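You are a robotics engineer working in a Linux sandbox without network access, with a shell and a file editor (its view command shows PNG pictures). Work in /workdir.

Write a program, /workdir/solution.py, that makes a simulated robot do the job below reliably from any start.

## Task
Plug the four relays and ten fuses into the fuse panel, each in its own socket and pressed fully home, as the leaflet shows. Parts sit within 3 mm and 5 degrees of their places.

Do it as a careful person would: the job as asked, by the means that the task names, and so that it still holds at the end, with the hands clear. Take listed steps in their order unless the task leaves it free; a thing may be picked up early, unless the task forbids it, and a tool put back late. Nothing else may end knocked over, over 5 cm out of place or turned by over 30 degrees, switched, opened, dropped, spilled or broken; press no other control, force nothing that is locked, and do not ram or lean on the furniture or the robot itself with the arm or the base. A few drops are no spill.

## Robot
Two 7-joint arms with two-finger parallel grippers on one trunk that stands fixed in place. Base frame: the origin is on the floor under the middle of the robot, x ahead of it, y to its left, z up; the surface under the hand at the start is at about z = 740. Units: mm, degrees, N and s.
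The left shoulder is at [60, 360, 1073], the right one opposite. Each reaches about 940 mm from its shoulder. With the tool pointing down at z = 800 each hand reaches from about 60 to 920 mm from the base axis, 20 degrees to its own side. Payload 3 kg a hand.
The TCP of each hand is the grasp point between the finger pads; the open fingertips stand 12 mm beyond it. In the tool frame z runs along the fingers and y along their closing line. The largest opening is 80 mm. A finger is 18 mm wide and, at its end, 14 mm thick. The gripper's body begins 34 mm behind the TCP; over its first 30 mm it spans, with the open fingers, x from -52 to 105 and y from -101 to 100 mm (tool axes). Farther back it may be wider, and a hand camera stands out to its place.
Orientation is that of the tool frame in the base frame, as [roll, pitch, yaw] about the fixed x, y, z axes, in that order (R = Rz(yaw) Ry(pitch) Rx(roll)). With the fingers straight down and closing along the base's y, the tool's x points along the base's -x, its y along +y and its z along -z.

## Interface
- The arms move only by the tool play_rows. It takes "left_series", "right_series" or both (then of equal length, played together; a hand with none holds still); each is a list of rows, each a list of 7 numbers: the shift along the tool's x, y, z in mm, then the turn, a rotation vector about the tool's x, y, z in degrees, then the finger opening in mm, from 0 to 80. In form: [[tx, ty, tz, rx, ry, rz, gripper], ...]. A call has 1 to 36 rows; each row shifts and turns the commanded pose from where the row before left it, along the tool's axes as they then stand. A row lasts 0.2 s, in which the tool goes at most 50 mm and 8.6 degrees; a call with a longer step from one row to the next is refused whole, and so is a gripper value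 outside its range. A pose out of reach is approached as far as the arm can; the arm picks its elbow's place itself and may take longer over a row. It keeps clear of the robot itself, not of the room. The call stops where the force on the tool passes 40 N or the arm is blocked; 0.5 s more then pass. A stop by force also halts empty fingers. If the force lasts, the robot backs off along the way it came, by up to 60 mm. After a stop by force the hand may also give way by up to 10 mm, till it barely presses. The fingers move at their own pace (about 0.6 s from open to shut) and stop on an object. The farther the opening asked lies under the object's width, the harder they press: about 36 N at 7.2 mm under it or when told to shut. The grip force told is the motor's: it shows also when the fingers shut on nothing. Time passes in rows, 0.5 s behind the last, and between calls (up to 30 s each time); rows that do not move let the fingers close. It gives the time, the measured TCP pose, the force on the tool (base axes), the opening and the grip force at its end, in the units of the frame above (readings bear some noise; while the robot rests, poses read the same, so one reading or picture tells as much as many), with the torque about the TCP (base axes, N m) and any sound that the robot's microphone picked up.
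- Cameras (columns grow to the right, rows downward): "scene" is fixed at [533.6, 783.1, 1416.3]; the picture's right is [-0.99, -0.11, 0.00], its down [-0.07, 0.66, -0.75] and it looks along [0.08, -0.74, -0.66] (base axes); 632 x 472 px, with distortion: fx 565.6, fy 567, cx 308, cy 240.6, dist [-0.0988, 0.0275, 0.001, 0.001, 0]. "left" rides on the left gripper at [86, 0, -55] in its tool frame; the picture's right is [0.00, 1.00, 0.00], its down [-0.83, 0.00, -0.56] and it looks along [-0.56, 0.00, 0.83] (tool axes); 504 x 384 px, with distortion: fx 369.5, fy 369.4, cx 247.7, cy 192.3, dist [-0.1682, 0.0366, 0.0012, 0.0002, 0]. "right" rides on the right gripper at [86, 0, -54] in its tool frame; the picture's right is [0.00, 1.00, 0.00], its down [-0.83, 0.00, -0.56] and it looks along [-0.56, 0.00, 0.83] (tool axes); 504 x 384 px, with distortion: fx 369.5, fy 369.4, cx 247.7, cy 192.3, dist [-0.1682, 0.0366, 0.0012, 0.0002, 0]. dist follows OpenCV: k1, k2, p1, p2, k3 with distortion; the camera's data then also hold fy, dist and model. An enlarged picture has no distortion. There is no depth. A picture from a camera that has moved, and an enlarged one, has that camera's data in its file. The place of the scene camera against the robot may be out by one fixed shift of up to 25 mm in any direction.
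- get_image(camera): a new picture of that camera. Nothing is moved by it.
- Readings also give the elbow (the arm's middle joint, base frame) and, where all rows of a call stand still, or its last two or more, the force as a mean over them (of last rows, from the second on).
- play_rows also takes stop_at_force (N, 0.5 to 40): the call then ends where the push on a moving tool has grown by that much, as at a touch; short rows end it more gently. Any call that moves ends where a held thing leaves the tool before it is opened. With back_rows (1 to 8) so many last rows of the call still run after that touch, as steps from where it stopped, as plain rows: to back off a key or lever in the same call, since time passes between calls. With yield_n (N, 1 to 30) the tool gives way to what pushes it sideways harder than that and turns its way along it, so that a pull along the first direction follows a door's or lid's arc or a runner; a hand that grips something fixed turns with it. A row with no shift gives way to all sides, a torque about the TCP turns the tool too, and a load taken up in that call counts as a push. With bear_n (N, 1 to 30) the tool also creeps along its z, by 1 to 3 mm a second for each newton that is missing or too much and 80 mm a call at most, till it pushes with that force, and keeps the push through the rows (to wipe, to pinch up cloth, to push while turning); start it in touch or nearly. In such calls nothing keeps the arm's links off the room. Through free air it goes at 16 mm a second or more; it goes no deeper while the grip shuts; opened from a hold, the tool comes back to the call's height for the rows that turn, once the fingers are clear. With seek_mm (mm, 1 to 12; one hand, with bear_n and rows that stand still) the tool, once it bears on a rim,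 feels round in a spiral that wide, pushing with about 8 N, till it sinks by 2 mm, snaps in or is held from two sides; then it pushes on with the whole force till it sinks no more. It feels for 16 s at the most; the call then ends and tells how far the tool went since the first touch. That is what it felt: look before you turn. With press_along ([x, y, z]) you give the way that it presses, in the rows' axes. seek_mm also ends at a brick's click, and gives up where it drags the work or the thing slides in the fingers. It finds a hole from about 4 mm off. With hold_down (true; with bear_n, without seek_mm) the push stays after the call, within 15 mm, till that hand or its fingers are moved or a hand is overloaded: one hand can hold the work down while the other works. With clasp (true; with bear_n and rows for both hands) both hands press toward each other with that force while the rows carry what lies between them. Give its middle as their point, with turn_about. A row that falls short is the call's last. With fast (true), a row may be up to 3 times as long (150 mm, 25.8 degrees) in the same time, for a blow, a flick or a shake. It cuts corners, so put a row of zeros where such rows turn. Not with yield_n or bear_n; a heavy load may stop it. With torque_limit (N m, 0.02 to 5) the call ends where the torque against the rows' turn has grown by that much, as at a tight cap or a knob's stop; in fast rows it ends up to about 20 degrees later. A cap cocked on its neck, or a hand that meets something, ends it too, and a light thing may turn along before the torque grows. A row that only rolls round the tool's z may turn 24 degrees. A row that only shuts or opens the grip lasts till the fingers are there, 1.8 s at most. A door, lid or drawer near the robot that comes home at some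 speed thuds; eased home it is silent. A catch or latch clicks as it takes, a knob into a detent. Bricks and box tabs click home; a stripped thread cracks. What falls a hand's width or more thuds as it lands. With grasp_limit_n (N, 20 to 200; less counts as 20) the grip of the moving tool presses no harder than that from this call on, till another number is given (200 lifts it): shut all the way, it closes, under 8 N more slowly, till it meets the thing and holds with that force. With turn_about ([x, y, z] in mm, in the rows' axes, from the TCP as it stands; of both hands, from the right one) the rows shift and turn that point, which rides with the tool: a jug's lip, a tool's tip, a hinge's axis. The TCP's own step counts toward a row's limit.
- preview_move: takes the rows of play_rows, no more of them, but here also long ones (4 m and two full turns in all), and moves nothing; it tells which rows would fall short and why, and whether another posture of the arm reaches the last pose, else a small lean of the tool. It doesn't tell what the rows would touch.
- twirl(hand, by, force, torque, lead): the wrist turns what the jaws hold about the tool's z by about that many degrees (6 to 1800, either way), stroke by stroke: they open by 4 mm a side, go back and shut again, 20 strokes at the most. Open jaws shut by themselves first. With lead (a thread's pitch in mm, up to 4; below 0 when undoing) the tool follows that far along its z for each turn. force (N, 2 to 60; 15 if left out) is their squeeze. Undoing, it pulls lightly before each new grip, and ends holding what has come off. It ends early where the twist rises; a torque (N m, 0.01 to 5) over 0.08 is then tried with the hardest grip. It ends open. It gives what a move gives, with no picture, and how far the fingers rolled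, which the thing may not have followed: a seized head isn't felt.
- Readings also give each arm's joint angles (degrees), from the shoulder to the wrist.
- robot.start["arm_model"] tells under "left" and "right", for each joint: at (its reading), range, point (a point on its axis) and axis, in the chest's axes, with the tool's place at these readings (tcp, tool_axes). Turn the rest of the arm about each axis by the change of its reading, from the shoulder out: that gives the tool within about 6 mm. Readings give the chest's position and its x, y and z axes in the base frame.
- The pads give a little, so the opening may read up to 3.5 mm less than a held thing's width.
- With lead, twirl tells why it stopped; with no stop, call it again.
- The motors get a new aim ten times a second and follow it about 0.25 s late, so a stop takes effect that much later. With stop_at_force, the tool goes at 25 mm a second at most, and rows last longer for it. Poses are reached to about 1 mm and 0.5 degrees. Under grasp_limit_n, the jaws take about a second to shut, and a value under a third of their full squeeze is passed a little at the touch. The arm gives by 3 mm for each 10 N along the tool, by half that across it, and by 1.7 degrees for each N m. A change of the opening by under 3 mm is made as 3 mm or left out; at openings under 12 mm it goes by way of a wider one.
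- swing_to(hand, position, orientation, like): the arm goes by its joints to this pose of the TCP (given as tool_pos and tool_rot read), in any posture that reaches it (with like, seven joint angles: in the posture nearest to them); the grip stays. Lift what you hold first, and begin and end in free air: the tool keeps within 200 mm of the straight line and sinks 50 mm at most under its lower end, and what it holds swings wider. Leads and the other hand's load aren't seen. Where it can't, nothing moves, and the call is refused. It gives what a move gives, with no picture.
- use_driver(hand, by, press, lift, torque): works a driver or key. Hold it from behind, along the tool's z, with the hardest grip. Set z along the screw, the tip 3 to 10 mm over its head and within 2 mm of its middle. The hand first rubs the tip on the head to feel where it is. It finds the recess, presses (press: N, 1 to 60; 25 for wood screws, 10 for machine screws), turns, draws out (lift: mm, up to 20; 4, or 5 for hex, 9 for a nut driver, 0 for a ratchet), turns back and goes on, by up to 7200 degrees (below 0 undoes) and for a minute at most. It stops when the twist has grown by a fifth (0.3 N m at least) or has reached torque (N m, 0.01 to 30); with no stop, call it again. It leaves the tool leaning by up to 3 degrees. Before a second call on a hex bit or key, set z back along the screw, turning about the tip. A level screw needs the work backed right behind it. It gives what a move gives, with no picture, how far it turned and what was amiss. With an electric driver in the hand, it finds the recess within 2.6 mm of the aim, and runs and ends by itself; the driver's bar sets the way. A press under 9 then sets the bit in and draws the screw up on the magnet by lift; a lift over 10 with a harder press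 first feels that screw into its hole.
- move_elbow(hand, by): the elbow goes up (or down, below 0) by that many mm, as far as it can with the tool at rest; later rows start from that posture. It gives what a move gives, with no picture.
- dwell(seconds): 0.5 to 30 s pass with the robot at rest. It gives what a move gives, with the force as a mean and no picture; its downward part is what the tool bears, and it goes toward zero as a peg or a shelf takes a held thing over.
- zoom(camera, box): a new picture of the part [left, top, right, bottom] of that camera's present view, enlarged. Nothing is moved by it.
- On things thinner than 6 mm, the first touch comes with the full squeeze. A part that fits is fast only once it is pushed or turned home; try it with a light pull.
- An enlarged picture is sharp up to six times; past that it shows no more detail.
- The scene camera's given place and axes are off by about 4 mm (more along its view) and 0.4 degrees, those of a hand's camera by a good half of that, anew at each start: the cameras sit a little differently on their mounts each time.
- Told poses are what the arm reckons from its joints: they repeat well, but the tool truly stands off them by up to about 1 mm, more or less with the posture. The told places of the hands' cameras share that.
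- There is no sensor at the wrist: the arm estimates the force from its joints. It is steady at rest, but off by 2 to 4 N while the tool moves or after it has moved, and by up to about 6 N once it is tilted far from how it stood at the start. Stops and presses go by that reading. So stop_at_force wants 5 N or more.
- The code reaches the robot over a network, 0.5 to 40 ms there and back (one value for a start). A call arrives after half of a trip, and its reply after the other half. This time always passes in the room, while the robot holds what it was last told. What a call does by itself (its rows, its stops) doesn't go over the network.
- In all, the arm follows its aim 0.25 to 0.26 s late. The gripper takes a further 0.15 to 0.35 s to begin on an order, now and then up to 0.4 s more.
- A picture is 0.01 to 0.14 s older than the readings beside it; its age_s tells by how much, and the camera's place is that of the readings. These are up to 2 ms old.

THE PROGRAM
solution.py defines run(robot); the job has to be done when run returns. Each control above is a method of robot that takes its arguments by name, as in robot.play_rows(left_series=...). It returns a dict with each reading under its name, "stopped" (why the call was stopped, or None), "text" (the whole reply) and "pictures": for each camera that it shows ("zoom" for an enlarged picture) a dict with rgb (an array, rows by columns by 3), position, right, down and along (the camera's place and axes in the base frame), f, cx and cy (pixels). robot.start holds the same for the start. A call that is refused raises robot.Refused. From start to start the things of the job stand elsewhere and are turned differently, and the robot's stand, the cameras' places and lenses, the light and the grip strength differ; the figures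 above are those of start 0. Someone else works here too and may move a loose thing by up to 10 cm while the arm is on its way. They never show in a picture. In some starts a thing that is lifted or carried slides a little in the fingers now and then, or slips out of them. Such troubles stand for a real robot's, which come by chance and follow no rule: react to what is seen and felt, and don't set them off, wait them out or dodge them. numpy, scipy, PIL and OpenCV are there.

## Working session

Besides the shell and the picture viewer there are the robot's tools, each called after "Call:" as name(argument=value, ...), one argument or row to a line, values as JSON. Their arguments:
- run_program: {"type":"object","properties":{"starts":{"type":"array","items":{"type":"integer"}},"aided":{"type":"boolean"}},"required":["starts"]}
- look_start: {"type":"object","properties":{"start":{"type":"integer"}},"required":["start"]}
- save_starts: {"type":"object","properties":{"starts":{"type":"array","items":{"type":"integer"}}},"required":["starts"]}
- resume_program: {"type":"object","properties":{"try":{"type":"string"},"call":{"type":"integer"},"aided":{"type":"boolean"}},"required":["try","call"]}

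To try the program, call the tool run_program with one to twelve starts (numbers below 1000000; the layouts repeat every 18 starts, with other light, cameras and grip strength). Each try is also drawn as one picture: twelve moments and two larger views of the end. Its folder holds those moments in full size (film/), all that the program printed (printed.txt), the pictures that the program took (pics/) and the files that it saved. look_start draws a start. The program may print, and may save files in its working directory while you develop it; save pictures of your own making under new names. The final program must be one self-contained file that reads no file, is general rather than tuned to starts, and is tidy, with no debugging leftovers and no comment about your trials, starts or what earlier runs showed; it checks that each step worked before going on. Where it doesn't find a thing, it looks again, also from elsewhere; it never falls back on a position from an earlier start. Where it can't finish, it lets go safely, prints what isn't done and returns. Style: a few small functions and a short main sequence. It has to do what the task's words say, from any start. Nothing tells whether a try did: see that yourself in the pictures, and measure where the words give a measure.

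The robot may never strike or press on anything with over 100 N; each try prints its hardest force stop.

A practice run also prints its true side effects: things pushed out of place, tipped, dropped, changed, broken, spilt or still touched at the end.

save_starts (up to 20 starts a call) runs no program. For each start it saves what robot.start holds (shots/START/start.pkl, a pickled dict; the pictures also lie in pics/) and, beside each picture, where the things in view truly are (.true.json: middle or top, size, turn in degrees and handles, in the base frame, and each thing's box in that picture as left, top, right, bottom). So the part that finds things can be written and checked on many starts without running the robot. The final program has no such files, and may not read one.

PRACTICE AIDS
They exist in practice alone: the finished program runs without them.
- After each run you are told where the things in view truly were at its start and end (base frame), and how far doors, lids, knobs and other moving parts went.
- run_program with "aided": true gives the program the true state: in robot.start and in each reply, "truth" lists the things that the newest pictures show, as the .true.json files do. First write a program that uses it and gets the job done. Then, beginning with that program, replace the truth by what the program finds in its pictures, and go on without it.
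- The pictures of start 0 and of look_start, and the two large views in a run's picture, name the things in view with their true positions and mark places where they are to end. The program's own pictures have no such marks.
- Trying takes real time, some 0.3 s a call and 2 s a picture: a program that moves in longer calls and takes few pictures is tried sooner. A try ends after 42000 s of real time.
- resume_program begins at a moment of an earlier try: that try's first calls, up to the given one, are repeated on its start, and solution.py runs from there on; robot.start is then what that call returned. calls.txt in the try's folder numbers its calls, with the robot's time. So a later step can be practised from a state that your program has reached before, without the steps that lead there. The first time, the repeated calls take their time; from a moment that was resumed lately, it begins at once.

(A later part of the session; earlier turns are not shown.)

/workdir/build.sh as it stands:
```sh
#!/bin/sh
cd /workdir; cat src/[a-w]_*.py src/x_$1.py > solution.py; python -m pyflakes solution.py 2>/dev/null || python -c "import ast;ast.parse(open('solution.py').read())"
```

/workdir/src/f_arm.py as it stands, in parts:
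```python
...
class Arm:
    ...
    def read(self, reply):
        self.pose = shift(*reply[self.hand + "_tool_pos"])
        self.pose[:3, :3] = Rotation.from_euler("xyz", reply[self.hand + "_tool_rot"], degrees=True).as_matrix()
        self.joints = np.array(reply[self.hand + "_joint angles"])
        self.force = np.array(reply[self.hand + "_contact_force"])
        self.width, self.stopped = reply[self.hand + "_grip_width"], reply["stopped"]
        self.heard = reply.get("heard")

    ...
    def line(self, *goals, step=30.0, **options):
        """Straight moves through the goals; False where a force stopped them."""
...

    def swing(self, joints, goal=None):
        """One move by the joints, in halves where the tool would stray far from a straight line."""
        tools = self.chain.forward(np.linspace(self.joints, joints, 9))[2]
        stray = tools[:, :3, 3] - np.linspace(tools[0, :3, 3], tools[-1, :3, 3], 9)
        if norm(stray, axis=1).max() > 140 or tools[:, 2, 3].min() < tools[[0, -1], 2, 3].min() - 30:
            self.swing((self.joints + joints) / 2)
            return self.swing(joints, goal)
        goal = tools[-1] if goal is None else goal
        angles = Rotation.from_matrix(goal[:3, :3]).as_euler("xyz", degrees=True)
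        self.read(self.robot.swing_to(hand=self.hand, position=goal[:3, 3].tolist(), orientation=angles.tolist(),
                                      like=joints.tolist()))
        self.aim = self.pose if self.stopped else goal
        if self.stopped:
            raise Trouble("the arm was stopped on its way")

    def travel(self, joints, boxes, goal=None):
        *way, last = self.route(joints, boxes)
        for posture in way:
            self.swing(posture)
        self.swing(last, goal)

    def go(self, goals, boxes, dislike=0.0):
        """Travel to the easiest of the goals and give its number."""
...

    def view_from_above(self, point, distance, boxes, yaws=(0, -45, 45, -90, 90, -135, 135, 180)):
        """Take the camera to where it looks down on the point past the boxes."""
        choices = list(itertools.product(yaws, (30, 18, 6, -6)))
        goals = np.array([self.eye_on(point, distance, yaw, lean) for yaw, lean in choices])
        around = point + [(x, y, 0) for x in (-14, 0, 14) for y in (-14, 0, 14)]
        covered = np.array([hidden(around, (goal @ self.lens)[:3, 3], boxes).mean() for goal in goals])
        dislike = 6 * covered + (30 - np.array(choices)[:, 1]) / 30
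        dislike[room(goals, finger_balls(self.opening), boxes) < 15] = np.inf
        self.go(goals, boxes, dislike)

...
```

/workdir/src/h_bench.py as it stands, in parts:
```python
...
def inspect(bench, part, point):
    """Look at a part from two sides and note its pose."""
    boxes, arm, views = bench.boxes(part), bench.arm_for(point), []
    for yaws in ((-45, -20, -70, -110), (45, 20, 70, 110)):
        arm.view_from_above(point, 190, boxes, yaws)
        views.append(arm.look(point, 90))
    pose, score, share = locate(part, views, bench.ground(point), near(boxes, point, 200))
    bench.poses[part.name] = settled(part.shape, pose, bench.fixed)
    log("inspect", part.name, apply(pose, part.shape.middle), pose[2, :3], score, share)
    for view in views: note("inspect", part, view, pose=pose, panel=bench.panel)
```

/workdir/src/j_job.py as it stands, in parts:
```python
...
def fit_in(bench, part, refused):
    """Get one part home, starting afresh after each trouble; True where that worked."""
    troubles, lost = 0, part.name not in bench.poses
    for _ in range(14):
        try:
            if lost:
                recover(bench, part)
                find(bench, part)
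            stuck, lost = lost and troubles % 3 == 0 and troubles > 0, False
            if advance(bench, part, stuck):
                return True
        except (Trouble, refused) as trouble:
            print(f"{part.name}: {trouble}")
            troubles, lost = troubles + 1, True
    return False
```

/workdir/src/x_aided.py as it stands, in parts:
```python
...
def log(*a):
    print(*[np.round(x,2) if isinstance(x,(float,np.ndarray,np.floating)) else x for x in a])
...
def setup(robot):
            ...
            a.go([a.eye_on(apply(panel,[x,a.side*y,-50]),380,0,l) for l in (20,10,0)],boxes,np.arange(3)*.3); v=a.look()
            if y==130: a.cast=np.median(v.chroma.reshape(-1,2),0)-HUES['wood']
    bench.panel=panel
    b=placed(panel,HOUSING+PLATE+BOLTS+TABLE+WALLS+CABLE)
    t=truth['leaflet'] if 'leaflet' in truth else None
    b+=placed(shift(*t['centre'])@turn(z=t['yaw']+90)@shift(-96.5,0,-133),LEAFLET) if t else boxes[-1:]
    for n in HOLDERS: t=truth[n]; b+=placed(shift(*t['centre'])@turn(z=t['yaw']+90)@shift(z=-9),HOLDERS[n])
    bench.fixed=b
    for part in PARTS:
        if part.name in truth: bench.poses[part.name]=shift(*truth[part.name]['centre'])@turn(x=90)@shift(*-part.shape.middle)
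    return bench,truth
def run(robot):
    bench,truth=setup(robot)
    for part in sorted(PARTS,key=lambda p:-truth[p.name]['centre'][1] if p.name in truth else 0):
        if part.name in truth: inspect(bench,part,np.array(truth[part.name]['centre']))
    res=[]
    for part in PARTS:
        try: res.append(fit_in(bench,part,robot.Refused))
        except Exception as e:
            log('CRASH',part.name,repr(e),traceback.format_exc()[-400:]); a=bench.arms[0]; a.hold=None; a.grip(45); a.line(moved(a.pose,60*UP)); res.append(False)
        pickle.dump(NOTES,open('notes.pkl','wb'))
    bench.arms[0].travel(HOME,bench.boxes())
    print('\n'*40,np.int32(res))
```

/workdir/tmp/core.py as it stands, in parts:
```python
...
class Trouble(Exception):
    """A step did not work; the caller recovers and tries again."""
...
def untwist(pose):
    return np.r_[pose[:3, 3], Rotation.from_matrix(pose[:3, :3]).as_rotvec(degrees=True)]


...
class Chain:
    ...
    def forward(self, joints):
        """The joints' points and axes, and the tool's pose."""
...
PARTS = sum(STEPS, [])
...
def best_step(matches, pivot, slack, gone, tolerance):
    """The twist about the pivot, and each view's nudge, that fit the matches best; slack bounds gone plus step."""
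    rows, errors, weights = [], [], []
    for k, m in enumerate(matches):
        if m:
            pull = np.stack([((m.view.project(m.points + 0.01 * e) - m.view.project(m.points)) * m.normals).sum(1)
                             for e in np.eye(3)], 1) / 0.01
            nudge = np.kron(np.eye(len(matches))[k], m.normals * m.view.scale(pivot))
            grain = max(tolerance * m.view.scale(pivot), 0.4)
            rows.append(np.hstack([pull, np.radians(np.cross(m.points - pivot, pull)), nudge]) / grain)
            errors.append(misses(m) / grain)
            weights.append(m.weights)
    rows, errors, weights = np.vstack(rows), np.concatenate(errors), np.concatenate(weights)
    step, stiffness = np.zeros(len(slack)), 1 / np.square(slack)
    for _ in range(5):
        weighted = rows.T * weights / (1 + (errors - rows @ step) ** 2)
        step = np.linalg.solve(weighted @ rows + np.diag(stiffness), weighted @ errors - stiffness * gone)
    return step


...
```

```bash
cat /tmp/bash_jobs.1000/d38acc4b9c35/stdout /tmp/bash_jobs.1000/d38acc4b9c35/stderr
```

```text
0 blue maxi fuse [-78.  27. -40.] up[0. 1. 0.] | r w34 p4.5 lean 0>0 y-56 | r w29 p4.5 lean 80>10 cam [-0. -1.] t 3.6
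0 red maxi fuse [  75. -196.  -46.] up[ 0.  1. -0.] | r w34 p4.5 lean 0>0 y-56 | r w29 p4.5 lean 80>10 cam [-0. -1.] t 3.9
1 black relay [230. 289. -36.] up[ 0. -1. -0.] | drag l [-53. -14.] lean 40 | l w28 p4.5 lean 10>10 y-56 | r w28 p4.5 lean 80>10 cam [ 0. -1.] t 9.6
2 grey relay [111. 110. -36.] up[-0. -1.  0.] | r w36 p4.5 lean 0>0 y-56 | r w28 p4.5 lean 80>10 cam [-0. -1.] t 6.1
2 yellow blade fuse [-117.  -44.  -47.] up[-0.  1. -0.] | l w19 p4.5 lean 0>0 y-56 | l w19 p4.5 lean 80>10 cam [0. 1.] t 2.5
2 green blade fuse [  45. -366.  -48.] up[ 0.  1. -0.] | r w19 p4.5 lean 0>0 y-56 | r w19 p4.5 lean 80>10 cam [-0. -1.] t 2.8
2 purple blade fuse [ -26. -158.  -47.] up[ 0.  1. -0.] | r w22 p4.5 lean 0>0 y-14 | r w19 p4.5 lean 80>10 cam [-0. -1.] t 5.8
3 black relay [ 91. -84. -33.] up[ 0.1 -1.  -0.2] | r w34 p4.5 lean 8>12 y-56 | r w28 p4.5 lean 80>10 cam [-0. -1.] t 15.2
3 blue maxi fuse [   5. -143.  -40.] up[-0.  1. -0.] | r w34 p4.5 lean 0>0 y-56 | r w29 p4.5 lean 80>10 cam [-0. -1.] t 3.7
3 green maxi fuse [ 198. -357.  -46.] up[-0.  1. -0.] | r w34 p4.5 lean 30>30 y-56 | r w29 p4.5 lean 80>10 cam [-0. -1.] t 4.0
3 yellow blade fuse [-77. -79. -41.] up[-0.  1. -0.] | r w22 p4.5 lean 0>0 y-56 | r w19 p4.5 lean 80>10 cam [-0. -1.] t 4.6
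4 black relay [-51. 156. -34.] up[0.  1.  0.1] | l w36 p4.5 lean 4>1 y-56 | l w28 p4.5 lean 80>10 cam [0. 1.] t 6.5
4 green relay [ 88.  50. -36.] up[ 1. -0. -0.] | l w28 p4.5 lean 10>10 y-56 | l w28 p4.5 lean 80>10 cam [ 1. -0.] t 5.7
4 red maxi fuse [ 135. -209.  -46.] up[ 0.  1. -0.] | r w34 p4.5 lean 10>10 y-56 | r w29 p4.5 lean 80>10 cam [-0. -1.] t 3.8
4 brown blade fuse [ 116. -157.  -47.] up[-0.  1. -0.] | r w19 p4.5 lean 0>0 y-70 | r w19 p4.5 lean 80>10 cam [-0. -1.] t 2.8
4 blue blade fuse [ 77. -81. -41.] up[ 0.  1. -0.] | drag r [ 0. 55.] lean 0 | drag l [ 14. -53.] lean 0 | drag r [-14.  53.] lean 0 | drag l [ 14. -53.] lean 0 | drag r [-14.  53.] lean 0 | drag l [ 
4 purple blade fuse [-124.  -10.  -47.] up[ 0.  1. -0.] | l w19 p4.5 lean 0>0 y-98 | r w19 p4.5 lean 80>10 cam [-0. -1.] t 2.9
5 blue maxi fuse [104.  67. -46.] up[-0.  1. -0.] | l w29 p4.5 lean 0>0 y-56 | l w29 p4.5 lean 80>10 cam [-0.  1.] t 3.7
5 orange maxi fuse [ -15. -171.  -46.] up[0. 1. 0.] | r w34 p4.5 lean 0>0 y-56 | r w29 p4.5 lean 80>10 cam [ 0. -1.] t 4.3
5 yellow blade fuse [  57. -152.  -42.] up[-0.3  0.9 -0.3] | r w19 p4.5 lean 18>8 y-56 | r w19 p4.5 lean 80>10 cam [ 0. -1.] t 2.7
5 green blade fuse [ 162. -209.  -50.] up[ 0.  1. -0.] | r w25 p4.5 lean 10>10 y-56 | r w19 p4.5 lean 80>10 cam [ 0. -1.] t 5.5
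5 purple blade fuse [-90. -17. -41.] up[-0.  1.  0.] | r w19 p4.5 lean 0>0 y-98 | r w19 p4.5 lean 80>10 cam [ 0. -1.] t 3.3
6 yellow relay missing
6 green maxi fuse [-175.  -65.  -27.] up[0. 0. 1.] | r w29 p4.5 lean 0>0 cam [ 0. -1.] t 2.2
6 brown blade fuse [ -77. -275.  -47.] up[-0.  1. -0.] | r w19 p4.5 lean 0>0 y-70 | r w19 p4.5 lean 80>10 cam [ 0. -1.] t 2.6
7 blue maxi fuse [ 154. -248.  -45.] up[-0.  1. -0.] | r w34 p4.5 lean 10>10 y-56 | r w29 p4.5 lean 80>10 cam [-0. -1.] t 3.5
7 yellow blade fuse [110. -88. -40.] up[-1. -0.  0.] | drag r [ 14. -53.] lean 0 | drag r [ -0. -55.] lean 0 | r w19 p4.5 lean 20>70 y-70 | r w19 p4.5 lean 80>10 cam [-0. -1.] t 37.5
7 green blade fuse [ 92. -50. -47.] up[ 0.  1. -0.] | r w22 p2.5 lean 10>10 y-56 | r w19 p4.5 lean 80>10 cam [-0. -1.] t 5.1
8 grey relay [133. 171. -40.] up[-0.1 -1.   0. ] | l w36 p4.5 lean 1>5 y-56 | r w28 p4.5 lean 80>10 cam [-0. -1.] t 5.3
8 green maxi fuse [  70. -386.  -45.] up[-0.  1. -0.] | r w34 p4.5 lean 0>0 y-56 | r w29 p4.5 lean 80>10 cam [-0. -1.] t 4.2
9 red maxi fuse [ 83.  60. -41.] up[0.3 0.9 0. ] | l w34 p4.5 lean 20>2 y-56 | r w29 p4.5 lean 80>10 cam [-0. -1.] t 4.1
9 red blade fuse [ -17. -137.  -41.] up[ 0.  1. -0.] | r w19 p4.5 lean 0>0 y-56 | r w19 p4.5 lean 80>10 cam [-0. -1.] t 2.5
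10 green maxi fuse [ 79. -45. -40.] up[ 0.  1. -0.] | r w29 p2.5 lean 0>0 y-56 | r w29 p4.5 lean 80>10 cam [-0. -1.] t 8.7
10 blue blade fuse [-88. -39. -42.] up[-0.4  0.  -0.9] | drag r [-55.   0.] lean 0 | drag r [ 0. 55.] lean 0 | drag r [ 0. 55.] lean 0 | drag l [ 0. 55.] lean 0 | drag l [ 0. 55.] lean 0 | drag l [ 0.
11 orange maxi fuse [  52. -165.  -45.] up[ 0.  1. -0.] | r w34 p4.5 lean 10>10 y-56 | r w29 p4.5 lean 80>10 cam [-0. -1.] t 3.8
11 green maxi fuse [ 92.  26. -42.] up[ 0.1  1.  -0.2] no hand gets at it t 21.1
11 green blade fuse [ 88. -78. -45.] up[ 0.   1.  -0.3] no hand gets at it t 23.2
11 blue blade fuse [ 125. -141.  -47.] up[-0.  1. -0.] | drag r [-48. -28.] lean 20 | r w19 p4.5 lean 0>0 y-56 | r w19 p4.5 lean 80>10 cam [-0. -1.] t 6.8
11 purple blade fuse [  80. -242.  -47.] up[ 0.  1. -0.] | r w25 p4.5 lean 0>0 y-56 | r w19 p4.5 lean 80>10 cam [-0. -1.] t 4.3
12 orange maxi fuse [ 122. -138.  -46.] up[ 0.  1. -0.] | r w34 p4.5 lean 0>0 y-56 | r w29 p4.5 lean 80>10 cam [-0. -1.] t 3.7
13 green relay [185. 258. -38.] up[ 0. -1. -0.] | l w36 p4.5 lean 40>40 y-56 | r w28 p4.5 lean 80>10 cam [-0. -1.] t 5.3
13 yellow relay [116. 190. -36.] up[-0. -1. -0.] | l w36 p4.5 lean 30>30 y-56 | r w28 p4.5 lean 80>10 cam [-0. -1.] t 6.7
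13 green blade fuse [ 71. -47. -41.] up[-0.  1. -0.] | r w22 p4.5 lean 0>0 y-70 | r w19 p4.5 lean 80>10 cam [-0. -1.] t 4.6
14 blue maxi fuse [ 93. -61. -42.] up[0.2 1.  0.1] | l w37 p4.5 lean 3>12 y-56 | l w29 p4.5 lean 80>10 cam [-0. -1.] t 7.0
14 orange maxi fuse [ 82. -99. -39.] up[ 0.4  0.9 -0. ] | l w34 p4.5 lean 2>24 y-56 | l w29 p4.5 lean 80>10 cam [-0. -1.] t 5.1
14 green blade fuse [ 142. -177.  -47.] up[ 0.  1. -0.] | r w19 p4.5 lean 20>20 y-70 | r w19 p4.5 lean 80>10 cam [-0. -1.] t 2.7
15 green blade fuse [109. -96. -47.] up[ 0.  1. -0.] | r w25 p4.5 lean 0>0 y-56 | r w19 p4.5 lean 80>10 cam [-0. -1.] t 3.9
15 purple blade fuse [-125.  -80.  -48.] up[ 0.  1. -0.] | r w19 p4.5 lean 0>0 y-98 | r w19 p4.5 lean 80>10 cam [-0. -1.] t 3.0
16 red maxi fuse [ -62. -134.  -40.] up[-0.  1. -0.] | r w32 p4.5 lean 0>0 y-56 | r w29 p4.5 lean 80>10 cam [-0. -1.] t 12.6
16 yellow blade fuse [  63. -141.  -41.] up[ 0.  1. -0.] | r w22 p4.5 lean 0>0 y-56 | r w19 p4.5 lean 80>10 cam [-0. -1.] t 5.3
16 red blade fuse [ 217. -281.  -48.] up[ 0.  1. -0.] | r w19 p4.5 lean 0>0 y-56 | r w19 p4.5 lean 80>10 cam [-0. -1.] t 2.4
16 purple blade fuse [  35. -182.  -48.] up[-0.  1.  0.] | r w25 p4.5 lean 10>10 y-98 | r w19 p4.5 lean 80>10 cam [-0. -1.] t 5.7
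17 blue maxi fuse [-135. -149.  -46.] up[0. 1. 0.] | r w34 p4.5 lean 0>0 y-56 | r w29 p4.5 lean 70>20 cam [ 0.  -0.9] t 3.4
17 red maxi fuse [ 133. -192.  -46.] up[ 0.  1. -0.] | r w34 p4.5 lean 10>10 y-56 | r w29 p4.5 lean 80>10 cam [ 0. -1.] t 5.1
17 purple blade fuse [ -32. -133.  -41.] up[-0.  1. -0.] | r w19 p2.5 lean 10>10 y-56 | r w19 p4.5 lean 80>10 cam [ 0. -1.] t 5.9

real	11m43.962s
user	21m28.835s
sys	0m11.085s
```

```bash
cd /workdir; python - <<'E'
s=open('src/f_arm.py').read()
a=s.index('    def swing('); b=s.index('    def travel(')
new='''    def swing(self, joints, goal=None):
        """One move by the joints: in halves where the tool would stray far from a straight line, by rows where it is refused."""
        tools = self.chain.forward(np.linspace(self.joints, joints, 9))[2]
        stray = tools[:, :3, 3] - np.linspace(tools[0, :3, 3], tools[-1, :3, 3], 9)
        if norm(stray, axis=1).max() > 140 or tools[:, 2, 3].min() < tools[[0, -1], 2, 3].min() - 30:
            self.swing((self.joints + joints) / 2)
            return self.swing(joints, goal)
        goal = tools[-1] if goal is None else goal
        angles = Rotation.from_matrix(goal[:3, :3]).as_euler("xyz", degrees=True)
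        try:
            self.read(self.robot.swing_to(hand=self.hand, position=goal[:3, 3].tolist(), orientation=angles.tolist(),
                                          like=joints.tolist()))
            self.aim = self.pose if self.stopped else goal
        except self.robot.Refused as e:
            log("REFUSED", self.hand, str(e), self.joints, joints, untwist(self.pose), untwist(goal))
            self.line(*tools[1:-1], goal)
            log("  after", self.joints, untwist(inv(goal) @ self.pose), self.stopped)
        if self.stopped or norm(untwist(inv(goal) @ self.pose)) > 6:
            log("STOPPED", self.hand, self.stopped, self.joints, joints, untwist(self.pose), untwist(goal), self.force)
            raise Trouble("the arm was stopped on its way")

'''
s=s[:a]+new+s[b:]
open('src/f_arm.py','w').write(s)

s=open('src/h_bench.py').read()
s=s.replace('''    for yaws in ((-45, -20, -70, -110), (45, 20, 70, 110)):
        arm.view_from_above(point, 190, boxes, yaws)
''','''    for yaws, lean in (((-45, -20, -70, -110), 30), ((45, 20, 70, 110), -3)):
        arm.view_from_above(point, 190, boxes, yaws, lean)
''')
open('src/h_bench.py','w').write(s)
s=open('src/f_arm.py').read()
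s=s.replace("yaws=(0, -45, 45, -90, 90, -135, 135, 180)):","yaws=(0, -45, 45, -90, 90, -135, 135, 180), liked=30):")
s=s.replace("dislike = 6 * covered + (30 - np.array(choices)[:, 1]) / 30","dislike = 6 * covered + np.abs(liked - np.array(choices)[:, 1]) / 20")
open('src/f_arm.py','w').write(s)

s=open('src/x_aided.py').read()
s=s.replace('''    for part in sorted(PARTS,key=lambda p:-truth[p.name]['centre'][1] if p.name in truth else 0):''','''    todo=[PARTS[k] for k in (0,4,8,9,11,13)]
    for part in sorted(todo,key=lambda p:-truth[p.name]['centre'][1] if p.name in truth else 0):''').replace('''    for part in PARTS:
        try: res''','''    for part in todo:
        try: res''')
open('src/x_aided.py','w').write(s)
s=open('src/j_job.py').read()
s=s.replace("for _ in range(14):","for _ in range(5):")
open('src/j_job.py','w').write(s)
E
./build.sh aided
```

```text
(no output)
```

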